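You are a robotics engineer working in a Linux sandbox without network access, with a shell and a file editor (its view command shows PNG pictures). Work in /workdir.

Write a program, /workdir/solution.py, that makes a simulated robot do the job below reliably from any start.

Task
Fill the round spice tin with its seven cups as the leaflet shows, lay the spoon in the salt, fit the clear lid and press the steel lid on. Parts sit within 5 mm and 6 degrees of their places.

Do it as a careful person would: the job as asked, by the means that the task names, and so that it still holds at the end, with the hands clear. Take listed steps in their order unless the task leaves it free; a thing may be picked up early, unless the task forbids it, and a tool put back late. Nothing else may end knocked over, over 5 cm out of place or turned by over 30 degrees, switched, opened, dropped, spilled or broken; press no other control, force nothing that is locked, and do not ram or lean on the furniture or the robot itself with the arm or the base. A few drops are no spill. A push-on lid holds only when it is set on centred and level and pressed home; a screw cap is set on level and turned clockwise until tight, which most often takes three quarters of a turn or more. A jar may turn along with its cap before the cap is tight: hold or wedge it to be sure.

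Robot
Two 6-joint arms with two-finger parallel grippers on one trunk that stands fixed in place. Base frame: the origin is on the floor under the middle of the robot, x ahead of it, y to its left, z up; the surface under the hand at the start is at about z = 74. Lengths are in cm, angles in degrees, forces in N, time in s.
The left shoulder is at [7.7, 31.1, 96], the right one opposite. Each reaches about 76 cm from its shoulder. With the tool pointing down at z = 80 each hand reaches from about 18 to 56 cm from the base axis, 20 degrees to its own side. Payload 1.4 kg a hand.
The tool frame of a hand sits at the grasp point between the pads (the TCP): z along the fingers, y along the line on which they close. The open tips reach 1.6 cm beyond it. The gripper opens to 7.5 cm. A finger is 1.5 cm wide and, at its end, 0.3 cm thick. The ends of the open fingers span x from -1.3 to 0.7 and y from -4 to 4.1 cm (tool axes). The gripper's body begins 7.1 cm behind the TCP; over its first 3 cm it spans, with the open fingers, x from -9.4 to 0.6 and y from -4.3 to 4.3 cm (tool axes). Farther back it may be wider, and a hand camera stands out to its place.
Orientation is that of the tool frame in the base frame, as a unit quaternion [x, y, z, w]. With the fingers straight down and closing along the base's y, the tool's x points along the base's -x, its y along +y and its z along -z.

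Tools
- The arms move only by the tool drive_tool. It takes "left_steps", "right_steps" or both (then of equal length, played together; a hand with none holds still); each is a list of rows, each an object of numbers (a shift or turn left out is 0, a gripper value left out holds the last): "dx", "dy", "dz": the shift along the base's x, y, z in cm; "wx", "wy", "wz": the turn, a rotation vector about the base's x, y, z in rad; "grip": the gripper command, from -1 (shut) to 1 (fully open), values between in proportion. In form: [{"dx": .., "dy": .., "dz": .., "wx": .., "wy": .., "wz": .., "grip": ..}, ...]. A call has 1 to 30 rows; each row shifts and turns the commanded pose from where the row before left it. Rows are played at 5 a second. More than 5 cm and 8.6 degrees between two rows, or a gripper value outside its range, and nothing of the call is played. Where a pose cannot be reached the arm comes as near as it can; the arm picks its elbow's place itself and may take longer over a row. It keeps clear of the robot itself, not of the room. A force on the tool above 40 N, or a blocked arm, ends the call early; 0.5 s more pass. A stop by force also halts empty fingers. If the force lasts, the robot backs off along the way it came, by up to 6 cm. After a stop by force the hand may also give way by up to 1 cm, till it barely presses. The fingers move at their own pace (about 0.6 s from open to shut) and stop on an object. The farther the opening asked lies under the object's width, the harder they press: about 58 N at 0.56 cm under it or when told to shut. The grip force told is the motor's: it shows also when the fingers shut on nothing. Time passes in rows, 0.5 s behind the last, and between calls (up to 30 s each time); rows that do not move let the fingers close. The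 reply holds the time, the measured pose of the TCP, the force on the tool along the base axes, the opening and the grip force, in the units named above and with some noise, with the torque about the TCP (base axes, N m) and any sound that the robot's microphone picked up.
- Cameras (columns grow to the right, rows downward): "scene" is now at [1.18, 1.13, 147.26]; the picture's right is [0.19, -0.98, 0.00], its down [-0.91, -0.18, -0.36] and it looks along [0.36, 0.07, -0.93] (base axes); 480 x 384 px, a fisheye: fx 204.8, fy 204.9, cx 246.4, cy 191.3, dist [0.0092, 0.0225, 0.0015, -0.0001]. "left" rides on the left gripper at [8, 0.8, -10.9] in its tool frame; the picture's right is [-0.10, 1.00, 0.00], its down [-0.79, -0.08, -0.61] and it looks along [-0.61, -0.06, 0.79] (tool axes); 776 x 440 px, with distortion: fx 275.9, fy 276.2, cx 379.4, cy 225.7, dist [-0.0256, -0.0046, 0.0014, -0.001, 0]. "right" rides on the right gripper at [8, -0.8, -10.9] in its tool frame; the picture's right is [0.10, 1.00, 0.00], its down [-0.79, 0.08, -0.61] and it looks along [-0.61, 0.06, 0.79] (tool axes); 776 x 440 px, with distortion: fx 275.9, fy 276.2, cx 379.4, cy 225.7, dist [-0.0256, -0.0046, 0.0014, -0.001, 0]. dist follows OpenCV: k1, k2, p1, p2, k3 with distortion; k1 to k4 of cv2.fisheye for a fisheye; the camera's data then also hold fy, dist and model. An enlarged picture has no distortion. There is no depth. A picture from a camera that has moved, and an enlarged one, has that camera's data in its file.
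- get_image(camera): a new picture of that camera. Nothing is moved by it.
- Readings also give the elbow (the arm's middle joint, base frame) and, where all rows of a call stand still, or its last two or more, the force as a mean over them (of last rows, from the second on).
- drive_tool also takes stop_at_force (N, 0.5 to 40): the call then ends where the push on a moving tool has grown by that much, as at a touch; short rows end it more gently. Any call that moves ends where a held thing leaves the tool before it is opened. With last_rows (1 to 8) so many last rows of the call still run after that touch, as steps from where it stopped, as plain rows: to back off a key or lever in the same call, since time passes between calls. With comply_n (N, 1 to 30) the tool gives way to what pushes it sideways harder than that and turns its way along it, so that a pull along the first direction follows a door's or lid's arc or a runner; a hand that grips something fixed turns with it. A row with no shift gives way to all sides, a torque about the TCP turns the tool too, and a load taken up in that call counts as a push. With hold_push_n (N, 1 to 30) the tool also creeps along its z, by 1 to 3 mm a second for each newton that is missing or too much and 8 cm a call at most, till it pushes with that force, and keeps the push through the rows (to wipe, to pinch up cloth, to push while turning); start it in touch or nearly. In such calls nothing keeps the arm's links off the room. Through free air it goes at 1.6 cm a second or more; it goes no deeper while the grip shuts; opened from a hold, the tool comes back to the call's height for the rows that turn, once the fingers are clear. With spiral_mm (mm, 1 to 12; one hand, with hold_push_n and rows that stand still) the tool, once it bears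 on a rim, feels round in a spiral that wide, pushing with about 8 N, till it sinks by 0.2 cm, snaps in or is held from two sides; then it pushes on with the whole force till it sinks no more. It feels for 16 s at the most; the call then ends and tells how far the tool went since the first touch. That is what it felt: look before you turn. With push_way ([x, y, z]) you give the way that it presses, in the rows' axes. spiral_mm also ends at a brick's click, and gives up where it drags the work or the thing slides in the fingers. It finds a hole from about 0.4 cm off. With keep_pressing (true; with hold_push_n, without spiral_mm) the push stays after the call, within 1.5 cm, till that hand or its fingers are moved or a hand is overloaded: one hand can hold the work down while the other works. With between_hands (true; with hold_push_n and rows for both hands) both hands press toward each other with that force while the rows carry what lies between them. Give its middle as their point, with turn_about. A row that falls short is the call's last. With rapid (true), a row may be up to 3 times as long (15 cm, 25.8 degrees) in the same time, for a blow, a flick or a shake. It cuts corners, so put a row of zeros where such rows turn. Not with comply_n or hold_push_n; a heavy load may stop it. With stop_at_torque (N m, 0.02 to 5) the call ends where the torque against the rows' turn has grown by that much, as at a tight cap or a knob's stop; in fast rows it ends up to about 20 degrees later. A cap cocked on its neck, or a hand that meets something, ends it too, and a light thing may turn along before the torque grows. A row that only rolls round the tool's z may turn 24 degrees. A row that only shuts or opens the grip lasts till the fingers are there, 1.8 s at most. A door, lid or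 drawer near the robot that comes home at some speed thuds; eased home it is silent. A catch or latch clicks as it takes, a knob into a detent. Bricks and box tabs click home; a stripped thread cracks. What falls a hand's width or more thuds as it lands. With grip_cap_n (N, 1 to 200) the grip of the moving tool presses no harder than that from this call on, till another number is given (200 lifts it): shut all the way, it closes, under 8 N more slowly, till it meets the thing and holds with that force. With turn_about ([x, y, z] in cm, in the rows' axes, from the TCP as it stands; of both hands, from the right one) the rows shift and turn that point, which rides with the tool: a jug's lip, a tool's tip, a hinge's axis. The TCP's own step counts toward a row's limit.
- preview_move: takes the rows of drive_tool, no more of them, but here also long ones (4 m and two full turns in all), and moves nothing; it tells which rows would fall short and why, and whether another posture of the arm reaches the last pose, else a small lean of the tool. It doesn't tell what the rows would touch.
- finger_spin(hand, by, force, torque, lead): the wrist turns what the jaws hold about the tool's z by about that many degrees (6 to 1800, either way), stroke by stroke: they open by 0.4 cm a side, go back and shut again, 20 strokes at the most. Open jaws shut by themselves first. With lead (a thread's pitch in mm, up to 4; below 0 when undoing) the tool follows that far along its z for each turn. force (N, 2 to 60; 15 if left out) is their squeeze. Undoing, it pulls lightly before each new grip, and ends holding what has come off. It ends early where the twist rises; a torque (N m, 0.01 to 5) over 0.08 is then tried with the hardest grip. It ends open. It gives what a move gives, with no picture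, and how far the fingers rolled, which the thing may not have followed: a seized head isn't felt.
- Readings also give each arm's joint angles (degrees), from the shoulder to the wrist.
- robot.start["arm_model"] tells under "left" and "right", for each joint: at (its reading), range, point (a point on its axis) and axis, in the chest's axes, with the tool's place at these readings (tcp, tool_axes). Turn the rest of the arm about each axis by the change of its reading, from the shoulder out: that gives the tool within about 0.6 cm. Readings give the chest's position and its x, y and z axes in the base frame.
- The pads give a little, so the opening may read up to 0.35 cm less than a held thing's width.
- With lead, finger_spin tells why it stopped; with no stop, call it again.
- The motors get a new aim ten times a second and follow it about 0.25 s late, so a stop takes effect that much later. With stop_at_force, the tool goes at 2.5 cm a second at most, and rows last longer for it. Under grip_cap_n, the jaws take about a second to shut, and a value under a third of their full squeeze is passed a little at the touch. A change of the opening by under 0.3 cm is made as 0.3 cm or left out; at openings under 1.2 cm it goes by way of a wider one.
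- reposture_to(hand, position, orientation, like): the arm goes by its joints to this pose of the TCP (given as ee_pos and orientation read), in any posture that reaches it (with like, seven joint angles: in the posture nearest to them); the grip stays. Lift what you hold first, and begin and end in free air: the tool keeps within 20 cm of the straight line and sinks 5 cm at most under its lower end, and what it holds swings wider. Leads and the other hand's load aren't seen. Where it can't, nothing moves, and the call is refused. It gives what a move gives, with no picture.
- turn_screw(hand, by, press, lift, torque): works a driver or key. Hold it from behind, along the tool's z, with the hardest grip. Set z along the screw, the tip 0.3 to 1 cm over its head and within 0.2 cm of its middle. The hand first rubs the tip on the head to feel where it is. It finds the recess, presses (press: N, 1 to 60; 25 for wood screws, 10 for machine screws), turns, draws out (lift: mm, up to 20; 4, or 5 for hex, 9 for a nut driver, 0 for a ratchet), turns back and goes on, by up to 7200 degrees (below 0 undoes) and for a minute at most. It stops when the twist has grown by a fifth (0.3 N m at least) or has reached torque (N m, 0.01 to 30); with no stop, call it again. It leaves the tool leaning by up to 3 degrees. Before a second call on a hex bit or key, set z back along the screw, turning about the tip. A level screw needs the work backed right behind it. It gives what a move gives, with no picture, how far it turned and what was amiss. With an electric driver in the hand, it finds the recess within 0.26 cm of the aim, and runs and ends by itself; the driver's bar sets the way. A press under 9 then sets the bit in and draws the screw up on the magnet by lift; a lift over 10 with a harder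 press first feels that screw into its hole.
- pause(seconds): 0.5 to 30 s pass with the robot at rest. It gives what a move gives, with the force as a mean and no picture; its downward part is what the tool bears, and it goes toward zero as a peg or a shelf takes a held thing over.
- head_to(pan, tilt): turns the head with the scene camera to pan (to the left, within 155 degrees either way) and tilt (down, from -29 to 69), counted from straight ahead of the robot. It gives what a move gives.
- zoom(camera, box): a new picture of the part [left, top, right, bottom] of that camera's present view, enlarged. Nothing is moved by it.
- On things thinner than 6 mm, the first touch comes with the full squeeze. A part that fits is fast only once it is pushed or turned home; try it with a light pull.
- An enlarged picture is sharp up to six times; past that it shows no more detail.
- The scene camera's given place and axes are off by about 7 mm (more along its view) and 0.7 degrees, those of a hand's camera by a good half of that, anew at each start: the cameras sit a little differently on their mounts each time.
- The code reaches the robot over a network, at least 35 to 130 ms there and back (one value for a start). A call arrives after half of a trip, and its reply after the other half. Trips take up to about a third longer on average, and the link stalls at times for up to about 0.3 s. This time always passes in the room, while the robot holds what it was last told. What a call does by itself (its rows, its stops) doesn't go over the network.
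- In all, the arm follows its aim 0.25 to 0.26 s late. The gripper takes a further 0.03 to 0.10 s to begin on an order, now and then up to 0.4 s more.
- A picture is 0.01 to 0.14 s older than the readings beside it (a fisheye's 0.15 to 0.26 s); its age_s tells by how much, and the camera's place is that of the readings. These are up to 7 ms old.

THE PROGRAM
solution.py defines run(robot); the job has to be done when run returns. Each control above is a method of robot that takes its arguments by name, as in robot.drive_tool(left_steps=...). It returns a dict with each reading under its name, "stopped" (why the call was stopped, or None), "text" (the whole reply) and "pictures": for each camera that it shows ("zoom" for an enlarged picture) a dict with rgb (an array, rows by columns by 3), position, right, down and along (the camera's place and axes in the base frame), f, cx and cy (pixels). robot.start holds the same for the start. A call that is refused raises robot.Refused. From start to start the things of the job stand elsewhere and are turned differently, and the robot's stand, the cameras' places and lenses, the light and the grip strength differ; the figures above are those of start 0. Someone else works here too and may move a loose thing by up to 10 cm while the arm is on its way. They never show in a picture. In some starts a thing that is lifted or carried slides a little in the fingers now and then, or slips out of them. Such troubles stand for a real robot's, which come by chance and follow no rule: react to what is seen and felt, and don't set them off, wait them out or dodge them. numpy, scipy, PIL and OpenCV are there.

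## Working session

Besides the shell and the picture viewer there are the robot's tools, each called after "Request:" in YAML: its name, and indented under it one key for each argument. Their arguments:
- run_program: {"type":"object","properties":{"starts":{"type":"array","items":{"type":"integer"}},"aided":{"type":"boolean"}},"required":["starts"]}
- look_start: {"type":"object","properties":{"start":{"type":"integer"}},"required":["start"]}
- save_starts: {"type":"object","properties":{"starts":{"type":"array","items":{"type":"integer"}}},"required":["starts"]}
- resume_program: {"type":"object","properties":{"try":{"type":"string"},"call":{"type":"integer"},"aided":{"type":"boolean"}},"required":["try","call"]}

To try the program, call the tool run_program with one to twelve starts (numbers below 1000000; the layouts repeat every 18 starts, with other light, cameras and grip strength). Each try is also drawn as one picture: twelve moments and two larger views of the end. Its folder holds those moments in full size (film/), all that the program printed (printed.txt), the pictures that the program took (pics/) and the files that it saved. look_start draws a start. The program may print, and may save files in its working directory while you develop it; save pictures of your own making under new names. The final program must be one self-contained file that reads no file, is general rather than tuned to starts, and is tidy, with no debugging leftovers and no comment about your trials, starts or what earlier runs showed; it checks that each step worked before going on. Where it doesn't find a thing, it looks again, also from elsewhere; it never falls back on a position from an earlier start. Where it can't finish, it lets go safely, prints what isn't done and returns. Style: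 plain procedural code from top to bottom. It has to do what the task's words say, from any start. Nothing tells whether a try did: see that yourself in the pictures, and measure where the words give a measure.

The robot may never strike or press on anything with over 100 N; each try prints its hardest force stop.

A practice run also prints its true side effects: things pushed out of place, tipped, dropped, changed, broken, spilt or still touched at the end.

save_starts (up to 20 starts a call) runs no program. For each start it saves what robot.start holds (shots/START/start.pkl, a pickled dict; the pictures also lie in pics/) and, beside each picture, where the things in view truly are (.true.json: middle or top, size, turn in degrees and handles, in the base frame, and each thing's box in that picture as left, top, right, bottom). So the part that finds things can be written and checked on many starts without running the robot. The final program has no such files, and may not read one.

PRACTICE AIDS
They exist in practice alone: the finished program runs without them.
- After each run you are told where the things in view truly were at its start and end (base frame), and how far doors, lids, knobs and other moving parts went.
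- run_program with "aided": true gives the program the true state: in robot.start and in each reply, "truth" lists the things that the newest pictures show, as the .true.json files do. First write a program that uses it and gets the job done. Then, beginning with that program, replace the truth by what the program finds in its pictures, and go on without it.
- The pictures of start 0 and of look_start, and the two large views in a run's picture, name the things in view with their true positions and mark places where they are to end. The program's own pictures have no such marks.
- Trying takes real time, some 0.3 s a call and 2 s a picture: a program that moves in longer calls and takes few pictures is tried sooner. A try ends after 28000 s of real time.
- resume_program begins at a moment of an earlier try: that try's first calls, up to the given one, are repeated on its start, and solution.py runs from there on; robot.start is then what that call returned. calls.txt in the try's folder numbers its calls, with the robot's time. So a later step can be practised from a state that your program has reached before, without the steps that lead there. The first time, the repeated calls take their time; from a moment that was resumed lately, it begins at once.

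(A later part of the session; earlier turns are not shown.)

```bash
cd /workdir && ls && cat src/24_motion.py && cat src/25_survey.py
```

```text
build.py
data.py
ed.py
f1.py
lg.sh
lib.py
lib0.py
log.txt
mont.py
old
oldlib.py
pics
runs
shots
show.py
solution.py
src
start0
sv.sh
t1.py
t10.py
t11.py
t12.py
t13.py
t14.py
t15.py
t16.py
t17.py
t18.py
t19.py
t2.py
t20.py
t21.py
t22.py
t23.py
t24.py
t25.py
t3.py
t30.py
t31.py
t32.py
t33.py
t34.py
t35.py
t36.py
t37.py
t38.py
t39.py
t4.py
t40.py
t41.py
t42.py
t43.py
t44.py
t45.py
t46.py
t47.py
t48.py
t49.py
t5.py
t50.py
t51.py
t52.py
t6.py
t7.py
t8.py
t9.py
tab.py
vis.py
x1.py
x10.py
x11.py
x12.py
x2.py
x3.py
x4.py
x5.py
x6.py
x7.py
x8.py
x9.py


# ---------------------------------------------------------------- moving

def listen(w, reply):
    """Keep whether the steel lid was last heard to snap home or to pop off."""
    heard = reply.get("text", "").partition("heard:")[2]
    if "snap" in heard or "pop" in heard:
        w["snapped"] = heard.rfind("snap") > heard.rfind("pop")
    if heard: dbg("HEARD", heard[:60])  #DBG
    return reply


def note(w, reply):
    """Keep what a reply tells of both hands."""
    for hand in HANDS:
        w[hand].update(pos=np.array(reply[hand + "_ee_pos"]), gap=reply[hand + "_finger_gap"],
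                       rot=Rotation.from_quat(reply[hand + "_orientation"]).as_matrix())
    w["reply"] = reply  #DBG
    return listen(w, reply)


def play_rows(w, arm, rows, **options):
    reply = note(w, w["robot"].drive_tool(**{arm["hand"] + "_steps": rows}, **options))
    if reply["stopped"]: dbg("STOPPED", reply["stopped"], reply[arm["hand"] + "_ft_force"])  #DBG
    return not reply["stopped"]


def pose_of(arm):
    """Where the tool truly is: its reading, set right by what a camera last saw."""
    return arm["pos"] + arm["offset"], arm["tilt"] @ arm["rot"]


def as_read(arm, pos, rot):
    return pos - arm["offset"], arm["tilt"].T @ rot


def usual_offset(arm):
    return np.median(arm["offsets"], 0)


def forget_sightings(arm):
    """Go back to the usual error of the arm's readings, as before a move to another place."""
    arm.update(offset=usual_offset(arm), tilt=np.eye(3))


def drive(w, arm, path, step=2.5):
    """Lead the tool through poses as they would be read. Each joint is sent on by the slack that
    it must take up first. Tells whether the tool got through."""
    rows, pos, rot = [], arm["pos"], arm["rot"]
    joints, slack = inverse(arm, pos, rot)[0], arm["slack"]
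    for next_pos, next_rot in path:
        last, joints = joints, inverse(arm, next_pos, next_rot)[0]
        slack = np.clip(slack + 4 * (joints - last), -SLACK, SLACK)
        plain, sent = forward(arm, joints), forward(arm, joints + slack - arm["slack"])
        next_pos, next_rot = next_pos + sent[0] - plain[0], sent[1] @ plain[1].T @ next_rot
        move = np.r_[next_pos - pos, turn_vector(next_rot @ rot.T)]
        count = int(max(size(move[:3]) / step, size(move[3:]) / 0.12)) + 1
        rows += [dict(zip(("dx", "dy", "dz", "wx", "wy", "wz"), (move / count).tolist()))] * count
        pos, rot = next_pos, next_rot
    rows.append(STILL)
    done = all(play_rows(w, arm, rows[i:i + 30]) for i in range(0, len(rows), 30))
    arm["slack"] = np.clip(slack + joints - inverse(arm, arm["pos"], arm["rot"])[0], -SLACK, SLACK)
    arm["parked"] = False
    return done


def off_by(arm, pos, rot):
    """How far the tool is from a pose; height counts for less, and a degree for 0.08 cm."""
    now_pos, now_rot = pose_of(arm)
    return max(size((pos - now_pos) * [1, 1, 0.4]), 0.08 * np.degrees(size(turn_vector(rot @ now_rot.T))))


def go(w, arm, pos, rot, within):
    """Go to a pose in free air, and make up for what the soft joints leave short."""
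    for _ in range(5):
        if off_by(arm, pos, rot) < within:
            break
        if not drive(w, arm, [as_read(arm, pos, rot)]):
            return False
    dbg("go", _, pos - pose_of(arm)[0], "%.2f" % off_by(arm, pos, rot))  #DBG
    return True


def creep(w, arm, pos, rot, step=0.7):
    """Go straight to a pose in short steps, each set right by the readings. Ends where it is held up."""
    start = pose_of(arm)[0]
    count, way, short = int(size(pos - start) / step) + 1, unit(pos - start), 0.0
    for k in range(1, count + 1):
        aim, was_short = start + (pos - start) * k / count, short
        if not drive(w, arm, [as_read(arm, aim, rot)], step=1.0):
            return False
        short = (aim - pose_of(arm)[0]) @ way
        dbg("  creep", aim - pose_of(arm)[0], np.array(w["reply"][arm["hand"] + "_ft_force"]))  #DBG
        if way[2] < 0 and was_short > 0.2 and short > max(0.45, was_short + 0.5 * size(pos - start) / count):
            dbg("HELD UP", size(pos - pose_of(arm)[0]))  #DBG
            return False
    return True


def rise(w, arm, by, step=0.7):
    pos, rot = pose_of(arm)
    return creep(w, arm, pos + by * UP, rot, step)


def push_down(w, arm, force, rows, way=-UP):
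    """Let the tool sink till it pushes with this force."""
    return play_rows(w, arm, [STILL] * rows, hold_push_n=force, push_way=way.tolist())


def within_reach(arm, pos, rot):
    """The position, drawn toward the shoulder as far as the arm needs to reach it with ease."""
    options = pos - np.arange(0, 12, 0.25)[:, None] * unit(level(pos - arm["shoulder"]))
    return options[np.argmax(inverse(arm, options, rot)[1] > 4)]


def yaw_of(rot):
    return bearing(rot[:, 1]) - 90


def travel(w, arm, pos, rot):
    """Rise clear of everything, swing round the shoulder and come down to a pose."""
    pos, rot = as_read(arm, pos, rot)
    ends, leans = [], []
    for p, r in ((arm["pos"], arm["rot"]), (pos, rot)):
        out = level(p - arm["shoulder"])
        ends.append([bearing(out), size(out), max(p[2], HIGH), wrap(yaw_of(r) - bearing(out))])
        leans.append(spin(-yaw_of(r)) @ r)
    first, change, lean = np.array(ends[0]), np.diff(ends, axis=0)[0], turn_vector(leans[1] @ leans[0].T)
    count = int(max(abs(change[0]) / 3, abs(change[1]) / 2.3, abs(change[0] + change[3]) / 6.5, size(lean) / 0.1)) + 1
    path = []
    for part in np.linspace(0, 1, count + 1):
        way, out, z, yaw = first + part * change
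        r = spin(way + yaw) @ turn(part * lean) @ leans[0]
        path.append((within_reach(arm, level(arm["shoulder"]) + out * heading(way) + z * UP, r), r))
    return drive(w, arm, path + [(within_reach(arm, pos, rot), rot)], step=3.0)


def set_gap(w, arm, gap, force=20):
    play_rows(w, arm, [{"grip": float(np.clip(2 * gap / OPEN - 1, -1, 1))}] + [STILL] * 4, grip_cap_n=force)
    dbg("gap", gap, arm["gap"], w["reply"][arm["hand"] + "_gripper_force"], w["reply"][arm["hand"] + "_ft_force"])  #DBG


def park(w, arm):
    """Take an empty hand out of the head camera's view."""
    if not arm["parked"] and not arm["loaded"]:
        side = np.sign(arm["shoulder"][1])
        forget_sightings(arm)
        travel(w, arm, np.array([14, 52 * side, 97]), tool_turn(70 * side, 0))
        set_gap(w, arm, OPEN)
        arm["parked"] = True


# ---------------------------------------------------------------- the head camera

def scene_view(w, points):
    head = w["lens"]["scene"]
    picture = zoom_on(w, "scene", head["position"], camera_axes(head), points)
    view = new_view(picture, picture["position"] - w["head_error"], camera_axes(picture))
    keep(view)  #DBG
    return view


def plan_view(eye, views):
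    """The whole table, as a camera at the head's place would show it looking straight down."""
    x, y = np.mgrid[SURVEY_X[1]:SURVEY_X[0]:-0.09, SURVEY_Y[1]:SURVEY_Y[0]:-0.09]
    points, rgb = np.stack([x, y, 0 * x + 77], -1), np.zeros(x.shape + (3,), np.uint8)
    inmost = np.full(x.shape, -1e9)
    for view in views:
        px = project(view, points)
        inside = np.minimum(px, np.array(view["rgb"].shape[1::-1]) - px).min(-1)
        rgb[inside > inmost] = sample(view["rgb"], px)[inside > inmost]
        inmost = np.maximum(inside, inmost)
    picture = {"rgb": rgb, "f": (eye[2] - 77) / 0.09,
               "cx": (SURVEY_Y[1] - eye[1]) / 0.09, "cy": (SURVEY_X[1] - eye[0]) / 0.09}
    return new_view(picture, eye, -np.eye(3)[[1, 0, 2]])


def at_height(view, px, z):
    """The point at this height that a pixel shows."""
    ray = np.r_[(px - view["middle"]) / view["f"], 1] @ view["axes"]
    return view["eye"] + ray * (z - view["eye"][2]) / ray[2]


def peaks(score, count, spacing):
    """The pixels where a map is highest, one from each hill."""
    score, found = score.copy(), []
    for _ in range(count):
        found.append(np.unravel_index(score.argmax(), score.shape)[::-1])
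        cv2.circle(score, [int(v) for v in found[-1]], spacing, -9, -1)
    return np.array(found)


def likely_places(plan, kind, z, count, yaws=(0,)):
    """Where in the plan view a thing's outline, in one of these headings, meets most edges."""
    maps, middle, scores = widened(edge_maps(plan), 3), np.array([45, 10, z]), []
    maps = maps - 0.5 * np.array([cv2.blur(m, (21, 21)) for m in maps])
    pad = np.pad(maps, ((0, 0), (130, 130), (130, 130)))
    for yaw in yaws:
        outline = outline_of(new_thing(kind, middle, spin(yaw)))
        points, _, across = edges_of(plan, outline[::max(len(outline) // 40, 1)] * [[1], [1], [0]])
        spots = np.round((project(plan, points) - project(plan, middle)) / 2).astype(int) + 130
        scores.append(sum(pad[way, v:v + maps.shape[1], u:u + maps.shape[2]]
                          for way, (u, v) in zip(way_of(across), spots)))
    return [new_thing(kind, at_height(plan, 2 * np.array([u, v]), z), spin(yaws[np.argmax([s[v, u] for s in scores])]))
            for u, v in peaks(np.max(scores, 0), count, 18)]


def slid_to(view, thing, z):
    """The thing, moved along the line of sight to this height."""
    return dict(thing, centre=at_height(view, project(view, thing["centre"]), z))


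def tone_round(view, thing, radii):
    return tone_at(view, np.concatenate([circle(thing["centre"], thing["rot"][:, 2], r, 24) for r in radii]))


def on_wood(view, thing, radii):
    return tone_round(view, thing, radii)[1] < WOOD


def best_fit(view, guesses, limits, least):
    best = max((fit_thing(view, guess, limits) for guess in guesses), key=lambda t: t["cover"], default=None)
    return best if best and best["cover"] > least else None


def apart(a, b):
    return size(level(a - b))


def in_tin(w, place):
    return apart(place, w["tin"]["centre"]) < TIN_R


def beyond_board(w, places):
    """How far places lie outside the board's edge; below 0 they are on it."""
    return np.abs((places - w["board"]["centre"]) @ w["board"]["rot"][:, :2]).max(-1) - BOARD_HALF


def ground_at(w, place):
    return TABLE_Z + BOARD_H * (beyond_board(w, place) < 0)


def bare_spots(w, plan):
    """Spots on the board, and on the table from its near corner to the tin, that show bare wood."""
    board, steps = w["board"], np.linspace(-1, 1, 5) * (BOARD_HALF - 4.5)
    tin_y = (w["tin"]["centre"] - board["centre"]) @ board["rot"][:, 1]
    spots = [[x, y, 0] for x in steps for y in steps]
    spots += [[1 - BOARD_HALF, y * np.sign(tin_y), -BOARD_H] for y in np.arange(BOARD_HALF + 5, abs(tin_y) + 5, 4)]
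    spots = board["centre"] + spots @ board["rot"].T
    woods = [sample(plan["tones"], project(plan, circle(spot, UP, 3.6, 24))[None])[0, :, 1] < WOOD for spot in spots]
    return [spot for spot, wood in zip(spots, woods) if wood.mean() > 0.8]


def balance_light(plan, place):
    """Take the strength and the colour of the light out of the plan view, going by the table round a place."""
    points = np.array([circle(place, UP, radius, 40) for radius in range(12, 19)])
    table = np.median(sample(plan["rgb"], project(plan, points)), (0, 1))
    plan["tones"] = tones(plan["rgb"] * TABLE_RGB / np.maximum(table, 1))


def find_tin(w, plan):
    """Find the tin and the board; the tin's known height also tells how high the camera is."""
    guesses = [guess for guess in likely_places(plan, "tin", TABLE_Z + TIN_H, 3)
               if "tin" not in w or apart(guess["centre"], w["tin"]["centre"]) < 13]
    tin = best_fit(plan, guesses, (1, 1, 2.5, 0, 0, 0), 0.45)
    if not tin:
        return False
    w["head_error"] = (tin["centre"][2] - TABLE_Z - TIN_H) * UP
    plan["eye"] = plan["eye"] - w["head_error"]
    w["tin"] = dict(tin, centre=tin["centre"] - w["head_error"])
    balance_light(plan, w["tin"]["centre"] - TIN_H * UP)
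    guesses = [guess for guess in likely_places(plan, "board", TABLE_Z + BOARD_H, 3, range(-45, 45, 3))
               if on_wood(plan, guess, (4, 8, 12))]
    board = best_fit(plan, guesses[:1], (1, 1, 1, 0, 0, 3), 0.3)
    if board:
        w["board"] = slid_to(plan, board, TABLE_Z + BOARD_H)
        w["spots"] = bare_spots(w, plan)
    return bool(board)


def rim_in_sight(w, cup, eye):
    """As much of the rim of a cup in the tin as shows over the tin's wall."""
    rim, top = outline_of(cup), w["tin"]["centre"]
    passing = eye + (rim[:, 0] - eye) * (top[2] - eye[2]) / (cup["centre"][2] - eye[2])
    return rim[np.linalg.norm(passing - top, axis=1) < TIN_R - 0.3]


def standing(w, plan, cup):
    """A cup that was roughly found, set upright on its ground unless the picture shows that it leans."""
    if not in_tin(w, cup["centre"]):
        if tilt_of(cup) > 7:
            return slid_to(plan, cup, TABLE_Z + BOARD_H / 2 + CUP_H)
        return slid_to(plan, new_thing("cup", cup["centre"]), ground_at(w, cup["centre"]) + CUP_H)
    upright = slid_to(plan, new_thing("cup", cup["centre"]), TABLE_Z + TIN_FLOOR + CUP_H)
    rim = moved(rim_in_sight(w, upright, plan["eye"]), np.eye(3), -upright["centre"])
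    seen = fit_thing(plan, dict(upright, outline=rim), (0.8, 0.8, 0, 0, 0, 0))
    dbg("   standing", "%.2f %.2f %.0f" % (cup["cover"], seen["cover"], tilt_of(cup)), seen["centre"] - w["tin"]["centre"])  #DBG
    if tilt_of(cup) > 7 and seen["cover"] < cup["cover"] - 0.2:
        return slid_to(plan, cup, upright["centre"][2] + 1)
    return dict(seen, outline=cup["outline"])


def misses(w, thing):
    """How often a hand's camera has looked in vain where a thing seems to be."""
    return sum(apart(thing["centre"], place) < 2 for place in w["in vain"])


def find_cups(w, plan):
    """Find the seven cups by their rims and tell them apart by the colours of their spices."""
    cups = [fit_thing(plan, guess, (0.7, 0.7, 1.2, 22, 22, 0)) for guess in likely_places(plan, "cup", 78.4, 16)
            if in_tin(w, guess["centre"]) or on_wood(plan, guess, (3.5, 4.2))]
    seen = np.array([tone_round(plan, cup, (0.6, 1.2, 1.7)) for cup in cups]).reshape(-1, 3)
    doubt, cast = np.array([max(0.6 - cup["cover"], 0) for cup in cups]), ZERO
    for _ in range(3):
        errors = seen - np.array([SPICE_TONES[name] for name in CUPS])[:, None]
        costs = np.linalg.norm((errors - cast) * [0.4, 1, 1.5], axis=-1) + doubt + 0.02 * np.arange(len(cups))
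        names, chosen = linear_sum_assignment(costs + [0.1 * misses(w, cup) for cup in cups])
        cast = np.median(errors[names, chosen], 0)
    dbg("cups", costs[names, chosen], chosen, np.array([cups[k]["cover"] for k in chosen]), cast)  #DBG
    w["cups"] = {CUPS[name]: standing(w, plan, cups[k]) for name, k in zip(names, chosen) if costs[name, k] < 0.65}
    return len(w["cups"]) == len(CUPS)


def grey_patches(view, place, count):
    """Points at the height of a place where the picture has grey patches the size of the spoon's bowl."""
    scale = view["f"] / ((place - view["eye"]) @ view["axes"][2])
    blue = cv2.GaussianBlur(view["tones"][..., 1], (0, 0), 0.25 * scale)
    patches = cv2.morphologyEx(blue, cv2.MORPH_TOPHAT, np.ones((int(2.6 * scale) | 1,) * 2, np.uint8))
    patches = cv2.GaussianBlur(patches, (0, 0), 0.35 * scale)
    return [at_height(view, px, place[2]) for px in peaks(patches, count, int(1.5 * scale))]


def fit_spoon(view, bowls, yaws, depth):
    """The spoon with its bowl at one of these places, by its outline and by the grey within its bowl."""
    guesses = [new_thing("spoon", bowl, spin(yaw) @ turn([roll, 0, 0]))
               for bowl in bowls for yaw in yaws for roll in (-0.7, 0, 0.7)]
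    spoons = [fit_thing(view, guess, (0.6, 0.6, depth, 24, 18, 18)) for guess in guesses]
    for spoon in spoons:
        out = heading(np.linspace(45, 315, 24)) @ spoon["rot"].T
        inside, outside = sample(view["tones"], project(view, spoon["centre"] + [0.8 * out, 1.35 * out]))[..., 1]
        spoon["cover"] = 0.7 * spoon["cover"] + 0.3 * np.clip((inside - outside) / 0.3, 0, 1).mean()
    best = max(spoons, key=lambda spoon: spoon["cover"], default=None)
    return best if best and best["cover"] > 0.55 else None


def find_spoon(w, plan):
    """Find the spoon on the board or on the table round the board and the tin."""
    tin = w["tin"]["centre"]
    bowls = [bowl for bowl in grey_patches(plan, w["board"]["centre"] + 0.5 * UP, 90)
             if min(apart(bowl, tin), apart(at_height(plan, project(plan, bowl), tin[2]), tin)) > TIN_R + 0.8
             and (beyond_board(w, bowl) < 14 or apart(bowl, tin) < 24)
             and on_wood(plan, new_thing("spoon", bowl), (1.8, 2.4))
             and all(apart(bowl, cup["centre"]) > CUP_R + 2 for cup in w["cups"].values())]
    spoons = filter(None, (fit_spoon(plan, [bowl], range(0, 360, 30), 0.1) for bowl in bowls[:3]))
    w["spoon"] = max(spoons, default=None, key=lambda spoon: spoon["cover"] - 0.15 * misses(w, spoon))
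    return bool(w["spoon"])


def find_lid(w, plan, kind):
    """Find a lid that lies outside the tin."""
    guesses = [guess for guess in likely_places(plan, kind, TABLE_Z + 0.5 + LIDS[kind]["top"], 4)
               if apart(guess["centre"], w["tin"]["centre"]) > 2 * TIN_R - 2]
    guesses = [guess for guess in guesses if has_knob(plan, guess, kind)]
    w[kind] = best_fit(plan, guesses, (1, 1, 1.5, 4, 4, 0), 0.5)
    return bool(w[kind])


def has_knob(view, lid, kind):
    knob = dict(lid, centre=lid["centre"] + 0.6 * LIDS[kind]["knob"] * UP)
    return tone_round(view, knob, (0.3, 0.6))[0] < tone_round(view, knob, (2.5, 3.5))[0] - 0.2


def survey(w, find=None, *what):
    """Picture the whole table and find the tin and what is asked for; if need be, with the head turned."""
    for hand in HANDS:
        park(w, w[hand])
    for pan, tilt in HEAD_POSES:
        if w["head"] != (pan, tilt):
            w["robot"].head_to(pan=pan, tilt=tilt)
            w["robot"].pause(seconds=0.5)
            w["head"], w["lens"]["scene"] = (pan, tilt), w["robot"].get_image(camera="scene")["pictures"]["scene"]
        w["head_error"] = ZERO
        tiles = [scene_view(w, np.array([[x + a, y + b, 77.0] for a in (-1, 18, 37) for b in (-1, 18, 37)]))
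                 for x in range(*SURVEY_X, 36) for y in range(*SURVEY_Y, 36)]
        del VIEWS[-8:]  #DBG
        plan = plan_view(tiles[0]["eye"], tiles)
        keep(plan)  #DBG
        if find_tin(w, plan) and (not find or find(w, plan, *what)):
            return True
        dbg("SURVEY FAILED")  #DBG
    return False
```

```bash
cd /workdir && cat src/10_base.py src/20_vision.py src/22_things.py src/30_hand.py
```

```text
"""Fill the round spice tin as its leaflet shows, lay the spoon in the salt and put both lids on.

The head camera finds the things. Every grip and every setting down is then steered by the hand's
own camera, which measures the round rims against the fingertips. Lengths are in cm.
"""
import cv2
import numpy as np
from scipy.optimize import linear_sum_assignment
from scipy.spatial.transform import Rotation

UP, ZERO = np.array([0.0, 0.0, 1.0]), np.zeros(3)
HANDS = ("left", "right")
TABLE_Z = 74.0
SURVEY_X, SURVEY_Y = (12, 84), (-88, 56)

# The parts.
CUP_R, CUP_H, CUP_WALL = 2.7, 4.0, 0.14
TIN_R, TIN_H, TIN_WALL, TIN_FLOOR = 8.86, 6.8, 0.11, 0.3
BOARD_HALF, BOARD_H = 14.0, 0.8
BOWL_R, HANDLE_END, HANDLE_HALF, SPOON_H = 1.05, 3.35, 0.4, 0.9
SALT_DEPTH = 1.85

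# A lid's top above its lower edge, its knob above that top, and the top above the tin's rim once it is on.
LIDS = {"clear lid": {"top": 0.4, "knob": 1.7, "home": -2.1}, "steel lid": {"top": 1.35, "knob": 1.75, "home": 0.45}}
KNOB_WIDTH, SKIRT_OVERLAP = 2.0, 0.9

# Colours, as tones() gives them in a light in which the table shows as TABLE_RGB. Wood is less blue than WOOD.
SPICE_TONES = {"salt": (4.91, -0.05, -0.02), "fennel": (4.14, -0.52, -0.49), "chilli": (3.69, -1.28, 0.54),
               "turmeric": (4.12, -1.78, -0.67), "cumin": (3.72, -0.62, -0.04),
               "coriander": (4.34, -0.54, -0.15), "mustard": (3.34, -0.09, 0.03)}
TABLE_RGB, WOOD = np.float32([99, 78, 56]), -0.33

# The leaflet: the salt first, in the middle; then the ring, by bearing from straight ahead.
RING_R = 5.73
RING = {"fennel": 120, "chilli": 60, "turmeric": 0, "cumin": 300, "coriander": 240, "mustard": 180}
CUPS = ("salt",) + tuple(RING)
SPOON_BEARING = -90

# A finger, in tool axes: its straight edge, its end, and how it widens and thickens from there.
EDGE_X, END_Z, END_WIDTH, END_THICK, WIDENS, THICKENS = 0.7, 1.6, 1.07, 0.3, 0.89, 0.17
OPEN, SPREAD = 7.5, 3.95

# Moving and looking. SLACK: how far each joint, in degrees, trails its command by friction.
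HIGH = 89.0
TRUNK_X, TRUNK_H = 15.0, 12.0
SLACK = np.array([0.17, 0.35, 0.1, 0.12, 0.17, 0.2])
STILL = {"dx": 0.0}
HEAD_POSES = ((-3, 56), (12, 50), (-18, 62))


# ---------------------------------------------------------------- geometry

def unit(v):
    v = np.asarray(v, float)
    return v / np.maximum(np.linalg.norm(v, axis=-1, keepdims=True), 1e-12)


def dot(a, b):
    return (a * b).sum(-1)


def size(v):
    return float(np.linalg.norm(v))


def turn(vector):
    return Rotation.from_rotvec(vector).as_matrix()


def turn_vector(rot):
    return Rotation.from_matrix(rot).as_rotvec()


def angle(a, b):
    return float(np.degrees(np.arccos(np.clip(unit(a) @ unit(b), -1, 1))))


def swing(a, b):
    """The least turn that takes direction a to direction b."""
    return turn(unit(np.cross(a, b)) * np.radians(angle(a, b)))


def heading(degrees):
    a = np.radians(degrees)
    return np.stack([np.cos(a), np.sin(a), 0 * a], -1)


def spin(degrees):
    return turn(np.radians(degrees) * UP)


def bearing(v):
    return float(np.degrees(np.arctan2(v[1], v[0])))


def wrap(degrees):
    return (degrees + 180) % 360 - 180


def level(v):
    return np.asarray(v) * [1, 1, 0]


def basis(normal):
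    u = unit(np.cross([0.0, 1.0, 0.0], normal))
    return u, np.cross(normal, u)


def circle(centre, normal, radius, count):
    a = np.arange(count)[:, None] * 2 * np.pi / count
    u, v = basis(normal)
    return centre[..., None, :] + radius * (np.cos(a) * u[..., None, :] + np.sin(a) * v[..., None, :])


def tool_turn(yaw, pitch):
    """The tool pointing down with its camera behind, then pitched ahead and turned to this heading."""
    ahead, c, s = heading(yaw), np.cos(np.radians(pitch)), np.sin(np.radians(pitch))
    return np.stack([-c * ahead - s * UP, np.cross(UP, ahead), s * ahead - c * UP], -1)


def climb(score, limits):
    """The best point within +-limits, by a random search that narrows."""
    rng = np.random.default_rng(0)
    x = rng.uniform(-1, 1, (12000, len(limits))) * limits
    x = x[np.argsort(-score(x))[:24]]
    for spread in np.geomspace(0.15, 0.007, 14):
        y = x[:, None] + rng.normal(size=(len(x), 30, len(limits))) * limits * spread
        y[:, 0] = x
        s = score(y.reshape(-1, len(limits))).reshape(len(x), -1)
        x = y[np.arange(len(x)), s.argmax(1)]
    return x[s.max(1).argmax()]


# ---------------------------------------------------------------- the arms

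def read_arm(model, chest):
    """An arm's six moving joints and the lengths of its links."""
    used = [0, 1, 3, 4, 5, 6]
    arm = {key: np.array(model[key], float)[used] for key in ("at", "range", "point", "axis")}
    arm.update(point=arm["point"] + chest, axis=unit(arm["axis"]), home=np.array(model["tcp"]) + chest,
               home_rot=Rotation.from_matrix(np.array(model["tool_axes"]).T).as_matrix())
    tcp, rot, points = forward(arm, [0, 0, 90, 0, 90, 0])
    wrist = np.array([points[4][0], points[4][1], points[5][2]])
    fore = points[3] - points[2]
    arm.update(shoulder=np.array([*points[0][:2], points[1][2]]), stand_off=points[1][0] - points[0][0],
               upper=size(points[2] - points[1]), fore=size(fore), crank=np.arctan2(fore[2], fore[0]),
               link=wrist[0] - points[3][0], wrist=rot.T @ (wrist - tcp), sense=np.sign(arm["axis"][0][2]))
    return arm


def forward(arm, angles):
    """The tool's position and turn at these joint angles, and a point on each joint's axis."""
    rot, shift, points = np.eye(3), np.zeros(3), []
    for point, axis, at, q in zip(arm["point"], arm["axis"], arm["at"], angles):
        points.append(rot @ point + shift)
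        step = turn(rot @ axis * np.radians(q - at))
        rot, shift = step @ rot, step @ (shift - points[-1]) + points[-1]
    return rot @ arm["home"] + shift, rot @ arm["home_rot"], points


def inverse(arm, pos, rot):
    """Joint angles for poses, and the room left to the nearest limit (below 0: out of reach)."""
    wrist = pos + rot @ arm["wrist"] - arm["shoulder"]
    out, z = unit(level(wrist)), rot[..., 2]
    dip = np.arctan2(-z[..., 2], dot(z, out))
    x = dot(wrist, out) - arm["stand_off"] - arm["link"] * np.cos(dip)
    h = wrist[..., 2] + arm["link"] * np.sin(dip)
    a, b, span = arm["upper"], arm["fore"], np.hypot(x, h)
    bend = np.arccos(np.clip((span ** 2 - a * a - b * b) / (2 * a * b), -1, 1))
    lean = np.arctan2(x, h) - np.arctan2(b * np.sin(bend), a + b * np.cos(bend))
    elbow = bend + arm["crank"]
    under = -np.sin(dip)[..., None] * out - np.cos(dip)[..., None] * UP
    q = np.stack([arm["sense"] * np.arctan2(out[..., 1], out[..., 0]), lean, elbow,
                  dip - lean - elbow + np.pi / 2,
                  np.pi / 2 - arm["sense"] * np.arcsin(np.clip(dot(z, np.cross(UP, out)), -1, 1)),
                  arm["sense"] * np.arctan2(-dot(rot[..., 1], under), dot(rot[..., 0], under))], -1)
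    q = np.degrees(q)
    room = np.minimum(q - arm["range"][:, 0], arm["range"][:, 1] - q).min(-1)
    return q, np.minimum(room, 6 * (a + b - span))


# ---------------------------------------------------------------- pictures

def camera_axes(picture):
    return Rotation.from_matrix([picture[key] for key in ("right", "down", "along")]).as_matrix()


def tones(rgb):
    """Brightness and two colour differences, on a log scale so that the light matters little."""
    mix = np.float32([[0.33, -1, 0.6], [0.34, 0, -1.2], [0.33, 1, 0.6]])
    return cv2.GaussianBlur(np.log(rgb.astype(np.float32) + 14) @ mix, (0, 0), 0.7)


def new_view(picture, eye, axes):
    return {"rgb": picture["rgb"], "tones": tones(picture["rgb"]), "edges": None,
            "eye": eye, "axes": axes, "f": picture["f"], "middle": np.array([picture["cx"], picture["cy"]])}


def project(view, points):
    p = (points - view["eye"]) @ view["axes"].T
    return view["middle"] + view["f"] * p[..., :2] / np.maximum(p[..., 2:], 1e-3)


def in_view(view, px, margin=0):
    return ((px >= margin) & (px <= np.array(view["rgb"].shape[1::-1]) - 1 - margin)).all(-1)


def sample(image, px):
    px = np.clip(px, -1e4, 1e4).astype(np.float32)
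    return cv2.remap(image, px[..., 0], px[..., 1], cv2.INTER_LINEAR, borderMode=cv2.BORDER_REPLICATE)


def zoom_on(w, camera, eye, axes, points):
    """An enlarged picture that holds these points, for a camera at this pose."""
    lens = w["lens"][camera]
    p = (points - eye) @ axes.T
    off = np.maximum(np.linalg.norm(p[:, :2], axis=1), 1e-6)
    theta = np.arctan2(off, p[:, 2])
    spread = theta * (1 + 0.02 * theta ** 2) if camera == "scene" else np.tan(np.minimum(theta, 1.3))
    px = [lens["cx"], lens["cy"]] + lens["f"] * p[:, :2] * (spread / off)[:, None]
    whole = np.array(lens["rgb"].shape[1::-1], float)
    px = np.clip(px, 0, whole)
    half = np.clip((px.max(0) - px.min(0)) / 2, 24, whole / 2)
    half = np.clip(half, half.max() / 1.75, whole / 2)
    middle = np.clip((px.max(0) + px.min(0)) / 2, half, whole - half)
    box = [int(v) for v in np.r_[np.ceil(middle - half), np.floor(middle + half)]]
    return listen(w, w["robot"].zoom(camera=camera, box=box))["pictures"]["zoom"]


def cropped(view, points):
    """The part of a view that holds these points."""
    px = np.clip(project(view, points), 0, view["rgb"].shape[1::-1])
    left, top = np.minimum(px.min(0), np.array(view["rgb"].shape[1::-1]) - 16).astype(int)
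    right, bottom = np.maximum(px.max(0), [left + 16, top + 16]).astype(int)
    view.setdefault("marks", [])  #DBG
    part = dict(view, middle=view["middle"] - [left, top], edges=None)
    part.update({key: view[key][top:bottom, left:right] for key in ("rgb", "tones")})
    return part


def tone_at(view, points):
    return np.median(sample(view["tones"], project(view, points)[None])[0], 0)


def edge_maps(view):
    """At half size and for 8 directions across: how clearly a sharp edge passes each pixel."""
    if view["edges"] is None:
        sharp = view["tones"] - cv2.GaussianBlur(view["tones"], (0, 0), 2.5)
        gx, gy = cv2.Sobel(sharp, -1, 1, 0) / 4, cv2.Sobel(sharp, -1, 0, 1) / 4
        xx, xy, yy = (cv2.pyrDown((a * b) @ np.ones(3, np.float32)) for a, b in ((gx, gx), (gx, gy), (gy, gy)))
        grain = 0.02 + 2 * cv2.blur(np.sqrt(np.maximum((xx + yy) / 2 - np.hypot((xx - yy) / 2, xy), 0)), (7, 7))
        edges, (v, u) = [], np.mgrid[-3:4, -3:4]
        for c, s, _ in heading(np.arange(8) * 22.5):
            stroke = np.exp(-(c * u + s * v) ** 2 - (c * v - s * u) ** 2 / 12)
            across = float(2 * (c * c - s * s)) * (xx - yy) + float(8 * c * s) * xy - xx - yy
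            edges.append(np.sqrt(np.maximum(cv2.filter2D(across, -1, stroke / stroke.sum()), 0)))
        edges = np.array(edges)
        view["edges"] = np.float32(edges / (edges + grain))
    return view["edges"]


def way_of(across):
    return np.round(np.arctan2(across[:, 1], across[:, 0]) * 8 / np.pi).astype(int) % 8


def widened(maps, pixels):
    box = (int(pixels) | 1,) * 2
    return np.array([cv2.blur(cv2.dilate(m, np.ones(box, np.uint8)), box) for m in maps])


def edge_profiles(view, px, across, offsets):
    """How clearly an edge passes at these offsets from each point."""
    spots, along = px[:, None] + offsets[:, None] * across[:, None], across[:, None, ::-1] * [1, -1]
    tone = sum(sample(view["tones"], spots + k * along) for k in range(-3, 4, 2)) / 4
    step = np.roll(tone, -3, 1) - np.roll(tone, 3, 1)
    step[:, :3] = step[:, -3:] = 0
    step = np.maximum(np.linalg.norm(step, axis=-1) - np.linalg.norm(np.median(step, 1, keepdims=True), axis=-1), 0)
    peak = cv2.dilate(step, np.ones((1, 11), np.uint8)) + 1e-6
    return (step / peak) ** 3 * peak ** 2 / (peak ** 2 + 0.05 ** 2) * in_view(view, spots, 3)


# ---------------------------------------------------------------- fitting outlines to pictures
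# An outline is an array of points by 3 by 3: each point, the line's direction there, and half the
# width of the line, if it is a band with two edges such as the top of a thin wall.

def ring(centre, normal, radius, band=0.0, count=72):
    out = circle(np.zeros(3), normal, 1, count)
    return np.stack([centre + radius * out, np.cross(normal, out), band / 2 * out], 1)


def line(a, b, count):
    return np.array([[a + (b - a) * (k + 0.5) / count, unit(b - a), np.zeros(3)] for k in range(count)])


def moved(outline, rot, shift):
    result = outline @ rot.T
    result[:, 0] += shift
    return result


def edges_of(view, outline):
    """The outline's edges that are in view: (their points, offsets in pixels, directions across)."""
    outline = outline[in_view(view, project(view, outline[:, 0]), 4)]
    points = outline[:, 0]
    px = project(view, points)
    across = unit(project(view, points + 0.01 * outline[:, 1]) - px)[:, ::-1] * [1, -1]
    half = np.abs(dot(project(view, points + outline[:, 2]) - px, across))
    band = outline[:, 2].any(1)
    half = (np.maximum(half, 1.1) * band)[:, None] * across
    return np.r_[points, points[band]], np.r_[half, -half[band]], np.r_[across, across[band]]


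def fit_outline(view, outline, limits):
    """The turn and the shift that lay an outline on the picture's edges, and the share of it that the
    picture then bears out. limits: 3 in cm and 3 in degrees, along and about the outline's axes."""
    rng, limits = np.random.default_rng(0), np.r_[limits[:3], np.radians(limits[3:])] + 1e-6
    points, beside, across = edges_of(view, outline)
    if len(points) < 16:
        return np.eye(3), np.zeros(3), 0.0

    def pixels(x, points):
        x = x * limits
        return project(view, x[:, None, :3] + points @ turn(x[:, 3:]).transpose(0, 2, 1))

    def slopes(x):
        return dot(pixels(x + 1e-3 * np.eye(6), points) - pixels(x[None], points), across) / 1e-3

    def improve(x, score, spread, rounds):
        """Random steps, each of which moves the outline by about so many pixels."""
        for _ in range(rounds):
            y = x[:, None] + rng.normal(size=(len(x), 32, 6)) / np.hypot(gains / spread, 4) @ modes
            y[:, 0] = x
            s = (score(y.reshape(-1, 6)).reshape(len(x), -1) - 0.01 * dot(y, y) - (np.abs(y) > 1.3).any(-1))
            x = y[np.arange(len(x)), s.argmax(1)]
        return x[np.argsort(-s.max(1))], s.max()

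    def rough(x):
        px = np.clip((pixels(x, points[few]) + beside[few]) / 2 + 0.5, 0, np.array(maps.shape[:0:-1]) - 1).astype(int)
        return maps[way, px[..., 1], px[..., 0]].mean(1)

    _, gains, modes = np.linalg.svd(slopes(np.zeros(6)).T / np.sqrt(len(points)), full_matrices=False)
    few = np.unique(np.linspace(0, len(points) - 1, 91).astype(int))
    way, slack = way_of(across[few]), 2.0
    while np.prod(np.maximum(gains / slack, 1)) > 400:
        slack *= 1.6
    x, maps = rng.uniform(-1, 1, (6000, 6)), widened(edge_maps(view), slack)
    x[0] = 0
    x = x[np.argsort(0.01 * dot(x, x) - rough(x))[:64]]
    while slack > 1.9:
        maps = widened(edge_maps(view), slack)
        x = improve(x, rough, slack / 3, 3)[0][:max(len(x) * 2 // 3, 12)]
        slack /= 1.6

    def polish(x0, spreads):
        points, beside, across = edges
        profiles = edge_profiles(view, pixels(x0[None], points)[0] + beside, across, np.arange(-40, 41) / 4)
        slope, x = slopes(x0), np.tile(x0, (6, 1))
        for spread in spreads:
            smooth = cv2.GaussianBlur(profiles, (21, 1), 0.5 + 2 * spread)
            x, best = improve(x, lambda y: smooth[np.arange(len(points)), np.clip(
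                40.5 + 4 * (y - x0) @ slope, 0, 80).astype(int)].mean(1), spread, 3)
        return best, x[0], profiles[np.arange(len(points)), np.clip(40.5 + 4 * (x[0] - x0) @ slope, 0, 80).astype(int)]

    def renew(x):
        rot, shift = turn(x[3:] * limits[3:]), x[:3] * limits[:3]
        points, beside, across = edges_of(view, moved(outline, rot, shift))
        return (points - shift) @ rot, beside, across

    expected, edges = len(points), renew(x[0])
    points, beside, across = edges
    if len(points) < max(16, 0.6 * expected):
        return np.eye(3), np.zeros(3), 0.0
    x = max((polish(start, (1.5, 0.8, 0.4)) for start in x[:6]), key=lambda result: result[0])[1]
    _, x, clear = polish(x, (0.5, 0.25, 0.12, 0.06))
    view.setdefault("marks", []).append((pixels(x[None], points)[0] + beside - view["middle"], clear > 0.25))  #DBG
    return turn(x[3:] * limits[3:]), x[:3] * limits[:3], float(np.minimum(2 * clear, 1).mean())


# ---------------------------------------------------------------- things
# A thing is a dict with its "outline", its "centre" (the middle of its top) and its turn "rot".

def polygon(corners, spacing):
    corners = np.array(corners, float)
    return np.concatenate([line(a, b, int(size(b - a) / spacing) + 1) for a, b in zip(corners, corners[1:])])


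def new_kind(outline, least, least_held=0, slides=None, turns=(1, 1, 0), seen_from=None):
    """least, least_held: the share of the outline that a picture must bear out. slides: how far the
    thing may move in the fingers, along and about its axes. turns: how well a turn about each axis
    shows. seen_from: gives the outline for a camera's place, where it depends on that."""
    return {"outline": outline, "least": least, "least_held": least_held, "slides": np.array(slides),
            "turns": np.array(turns), "seen_from": seen_from, "pivot": ZERO}


HANDLE = polygon([[BOWL_R, -HANDLE_HALF, 0], [HANDLE_END, -HANDLE_HALF, 0],
                  [HANDLE_END, HANDLE_HALF, 0], [BOWL_R, HANDLE_HALF, 0]], 0.1)
FOOT = polygon([[HANDLE_END, y * HANDLE_HALF, z * SPOON_H] for y, z in ((-1, 0), (-1, -1), (1, -1), (1, 0))], 0.12)
BOWL = np.concatenate([ring(z * UP, UP, r, 0, 40) for r, z in ((BOWL_R + 0.01, 0), (0.91, -0.62), (0.56, -SPOON_H))])
DISC, BEVEL, SKIRT = ring(ZERO, UP, 8.74, 0, 130), ring(-0.33 * UP, UP, 9.06, 0, 130), ring(-1.33 * UP, UP, 9.06, 0, 70)


def spoon_from(eye):
    """The spoon's top and, from near by, as much of the bowl's silhouette and the foot as its handle lets show."""
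    if size(eye) > 40:
        return np.r_[ring(ZERO, UP, BOWL_R - 0.04, 0.1, 28), HANDLE]
    bowl = BOWL[:, 0]
    flat = (bowl - eye) @ np.transpose(basis(unit(eye))) / ((eye - bowl) @ unit(eye))[:, None]
    hull = bowl[cv2.convexHull(np.float32(flat), returnPoints=False)[:, 0]]
    below = np.r_[polygon(np.r_[hull, hull[:1]], 0.15), FOOT]
    x, y, z = below[:, 0].T
    share = z / np.minimum(z - eye[2], -0.1)
    x, y = x + share * (eye[0] - x), y + share * (eye[1] - y)
    covered = (z > -0.05) | (x > 0) & (x < HANDLE_END) & (np.abs(y) < HANDLE_HALF + 0.05)
    return np.r_[ring(ZERO, UP, BOWL_R - 0.04, 0.1, 64), HANDLE, below[~covered]]


def steel_lid_from(eye):
    """The lid's top, and its bevel and skirt where they face the camera."""
    return np.concatenate([DISC] + [edge[dot(unit(level(edge[:, 0])) + slope * UP, eye - edge[:, 0]) >= 0]
                                    for edge, slope in ((BEVEL, 0.6), (SKIRT, -0.2))])


KINDS = {
    "cup": new_kind(ring(ZERO, UP, CUP_R - CUP_WALL / 2, CUP_WALL, 60), 0.55, 0.7, (0.8, 0.2, 0.8, 5, 14, 0)),
    "tin": new_kind(ring(ZERO, UP, TIN_R - TIN_WALL / 2, TIN_WALL, 150), 0.33),
    "clear lid": new_kind(ring(ZERO, UP, 8.22, 0.46, 120), 0.5, 0.5, (0.8, 0.4, 0.8, 5, 10, 0)),
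    "steel lid": new_kind(np.r_[DISC, BEVEL, SKIRT], 0.5, 0.5, (0.8, 0.4, 0.8, 5, 10, 0), seen_from=steel_lid_from),
    "board": new_kind(polygon(BOARD_HALF * np.sqrt(2) * heading(np.arange(45, 406, 90)), 1.4), 0.3),
    "spoon": new_kind(np.r_[BOWL, HANDLE, FOOT], 0.42, 0.5, (0.9, 0.2, 0.6, 10, 12, 0), (0.4, 0.4, 1), spoon_from)}


def new_thing(kind, centre, rot=np.eye(3)):
    return dict(KINDS[kind], centre=np.array(centre, float), rot=rot)


def outline_of(thing):
    return moved(thing["outline"], thing["rot"], thing["centre"])


def tilt_of(thing):
    return angle(thing["rot"][:, 2], UP)


def around(thing, limits):
    """Points that a picture must hold to show a thing anywhere within these limits."""
    points = thing["outline"][::3, 0]
    reach = np.add(limits[:3], 0.4 + np.abs(points).max() * np.radians(limits[5]))
    corners = reach * [[x, y, z] for x in (-1, 1) for y in (-1, 1) for z in (-0.7, 0.7)]
    return thing["centre"] + (points[:, None] + corners).reshape(-1, 3) @ thing["rot"].T


def fit_thing(view, thing, limits, hidden=None):
    """The thing as the picture shows it, within limits along its own axes and about its pivot.
    hidden tells which points to leave out."""
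    view, pivot = cropped(view, around(thing, limits)), thing["pivot"]
    eye = (view["eye"] - thing["centre"]) @ thing["rot"]
    outline = thing["seen_from"](eye) if thing["seen_from"] else thing["outline"]
    if hidden:
        outline = outline[~hidden(thing["centre"] + outline[:, 0] @ thing["rot"].T)]
    view.update(eye=eye - pivot, axes=view["axes"] @ thing["rot"])
    rot, shift, cover = fit_outline(view, moved(outline, np.eye(3), -pivot), limits)
    return dict(thing, centre=thing["centre"] + thing["rot"] @ (pivot + shift - rot @ pivot), rot=thing["rot"] @ rot,
                cover=cover)


# ---------------------------------------------------------------- the hand's camera

def hand_view(w, arm, points):
    """An enlarged picture of these points by the hand's camera."""
    pos, rot = pose_of(arm)
    picture = zoom_on(w, arm["hand"], pos + rot @ arm["eye"], arm["axes"] @ rot.T, points)
    arm["rot"] = camera_axes(picture).T @ arm["axes"]
    arm["pos"] = picture["position"] - arm["rot"] @ arm["eye_as_read"]
    pos, rot = pose_of(arm)
    view = new_view(picture, pos + rot @ arm["eye"], arm["axes"] @ rot.T)
    keep(view)  #DBG
    return view


def finger_thickness(back):
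    """How thick a finger is, this far back from its end."""
    return np.maximum(END_THICK + THICKENS * back, 0.42 * back - 0.2)


def finger_outline(gap):
    """The edges of both fingertips, in tool axes."""
    corners = np.array([[EDGE_X, gap / 2 + END_THICK + 1.6 * THICKENS, END_Z - 1.6],
                        [EDGE_X, gap / 2 + END_THICK, END_Z], [EDGE_X, gap / 2, END_Z],
                        [EDGE_X - END_WIDTH, gap / 2, END_Z], [EDGE_X - END_WIDTH - WIDENS, gap / 2, END_Z - 1]])
    one = np.concatenate([line(a, b, count) for a, b, count in zip(corners, corners[1:], (10, 6, 6, 6))])
    return np.r_[one, one * [1, -1, 1]]


def sight_fingers(w, arm):
    """Find where the camera sits on the hand from the outline of the open fingertips."""
    pos, rot = pose_of(arm)
    outline = finger_outline(arm["gap"])
    points = outline[:, 0]
    view = hand_view(w, arm, pos + np.r_[points * [1, 1.35, 1] + [1.5, 0, 1], points - [1.5, 0, 1]] @ rot.T)
    view.update(eye=arm["eye_as_read"], axes=arm["axes"], tones=cv2.GaussianBlur(view["tones"], (0, 0), 1.0))
    across = unit(project(view, points + 0.01 * outline[:, 1]) - project(view, points))[:, ::-1] * [2.5, -2.5]
    arm["fingers"].append((view, points, across))

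    def score(shifts):
        total = 0
        for seen, edge, out in arm["fingers"]:
            px = project(seen, edge - shifts[:, None])
            step = np.linalg.norm(sample(seen["tones"], px + out) - sample(seen["tones"], px - out), axis=-1)
            total = total + (step / (step + 0.6)).mean(1)
        return total

    shift = climb(score, [1.3, 1.3, 1.3])
    arm["eye"] = arm["eye_as_read"] + shift
    view["marks"].append((project(view, points - shift) - view["middle"], np.ones(len(points), bool)))  #DBG
    dbg("fingers", arm["hand"], shift, score(shift[None]) / len(arm["fingers"]))  #DBG


def correct(arm, seen, known):
    """Set the hand's pose right: what seemed to lie at one pose lies at another."""
    fix = known["rot"] @ seen["rot"].T
    dbg("   fix", (known["centre"] - seen["centre"]), np.degrees(turn_vector(fix)), "cover %.2f" % seen.get("cover", 0))  #DBG
    arm["offset"] = known["centre"] + fix @ (pose_of(arm)[0] - seen["centre"]) - arm["pos"]
    arm["tilt"] = fix @ arm["tilt"]


def camera_over(arm, thing):
    """How high the hand's camera is over the plane of a thing's top."""
    pos, rot = pose_of(arm)
    return (pos + rot @ arm["eye"] - thing["centre"]) @ thing["rot"][:, 2]


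def locate(w, arm, thing, reach, tilt):
    """Tie the hand's pose to a thing whose place is known. Tells whether the thing was seen; an outline
    that is fitted edge-on doesn't count, since any straight edge bears it out."""
    limits = np.r_[reach, reach, 0.7 * reach + 0.1, tilt * thing["turns"]]
    seen = fit_thing(hand_view(w, arm, around(thing, limits)), thing, limits)
    if seen["cover"] <= thing["least"] or camera_over(arm, seen) < 0.8:
        dbg("NOT SEEN", seen["cover"], seen["centre"] - thing["centre"], camera_over(arm, seen))  #DBG
        return False
    correct(arm, seen, thing)
    return True


def tin_and_cups(w, arm):
    """The tin's rim and as much of its cups' rims as the hand's camera can see, as one thing."""
    pos, rot = pose_of(arm)
    tin, eye = w["tin"], pos + rot @ arm["eye"]
    rims = [rim_in_sight(w, cup, eye) for cup in w["cups"].values() if in_tin(w, cup["centre"])]
    ring_begun = any(apart(rim[:, 0].mean(0), tin["centre"]) > CUP_R for rim in rims if len(rim) > 15)
    return dict(tin, outline=moved(np.concatenate([outline_of(tin)] + rims), np.eye(3), -tin["centre"]), least=0.44,
                turns=np.array([1, 1, ring_begun]))


def held_thing(arm):
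    pos, rot = pose_of(arm)
    return dict(arm["hold"], centre=pos + rot @ arm["hold"]["centre"], rot=rot @ arm["hold"]["rot"])


def holding(arm):
    return arm["loaded"] and abs(arm["gap"] + 0.1 - arm["hold"]["width"]) < 0.4


def behind_fingers(arm, points):
    """Which points, given in tool axes, the fingers hide from the hand's camera or all but touch."""
    rays = points + np.linspace(0, 0.6, 60)[:, None, None] * (arm["eye"] - points)
    inset, out, back = EDGE_X - rays[..., 0], np.abs(rays[..., 1]) - arm["gap"] / 2, END_Z - rays[..., 2]
    return ((back > 0) & (inset > 0) & (inset < END_WIDTH + WIDENS * back)
            & (out > -0.1) & (out < finger_thickness(back))).any(0)


def sight_held(w, arm):
    """See how the thing lies in the fingers, if need be by a wider search. Tells whether it is there."""
    if not holding(arm):
        return False
    for limits in (arm["hold"]["slides"], 2 * arm["hold"]["slides"]):
        view = hand_view(w, arm, around(held_thing(arm), limits))
        pos, rot = pose_of(arm)
        seen = fit_thing(view, held_thing(arm), limits, lambda points: behind_fingers(arm, (points - pos) @ rot))
        dbg("   held", (seen["centre"] - pos) @ rot - arm["hold"]["centre"], np.degrees(turn_vector(arm["hold"]["rot"].T @ rot.T @ seen["rot"])), "cover %.2f" % seen["cover"], arm["gap"])  #DBG
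        if seen["cover"] > seen["least_held"]:
            arm["hold"] = dict(seen, centre=(seen["centre"] - pos) @ rot, rot=rot.T @ seen["rot"])
            break
    return True
```

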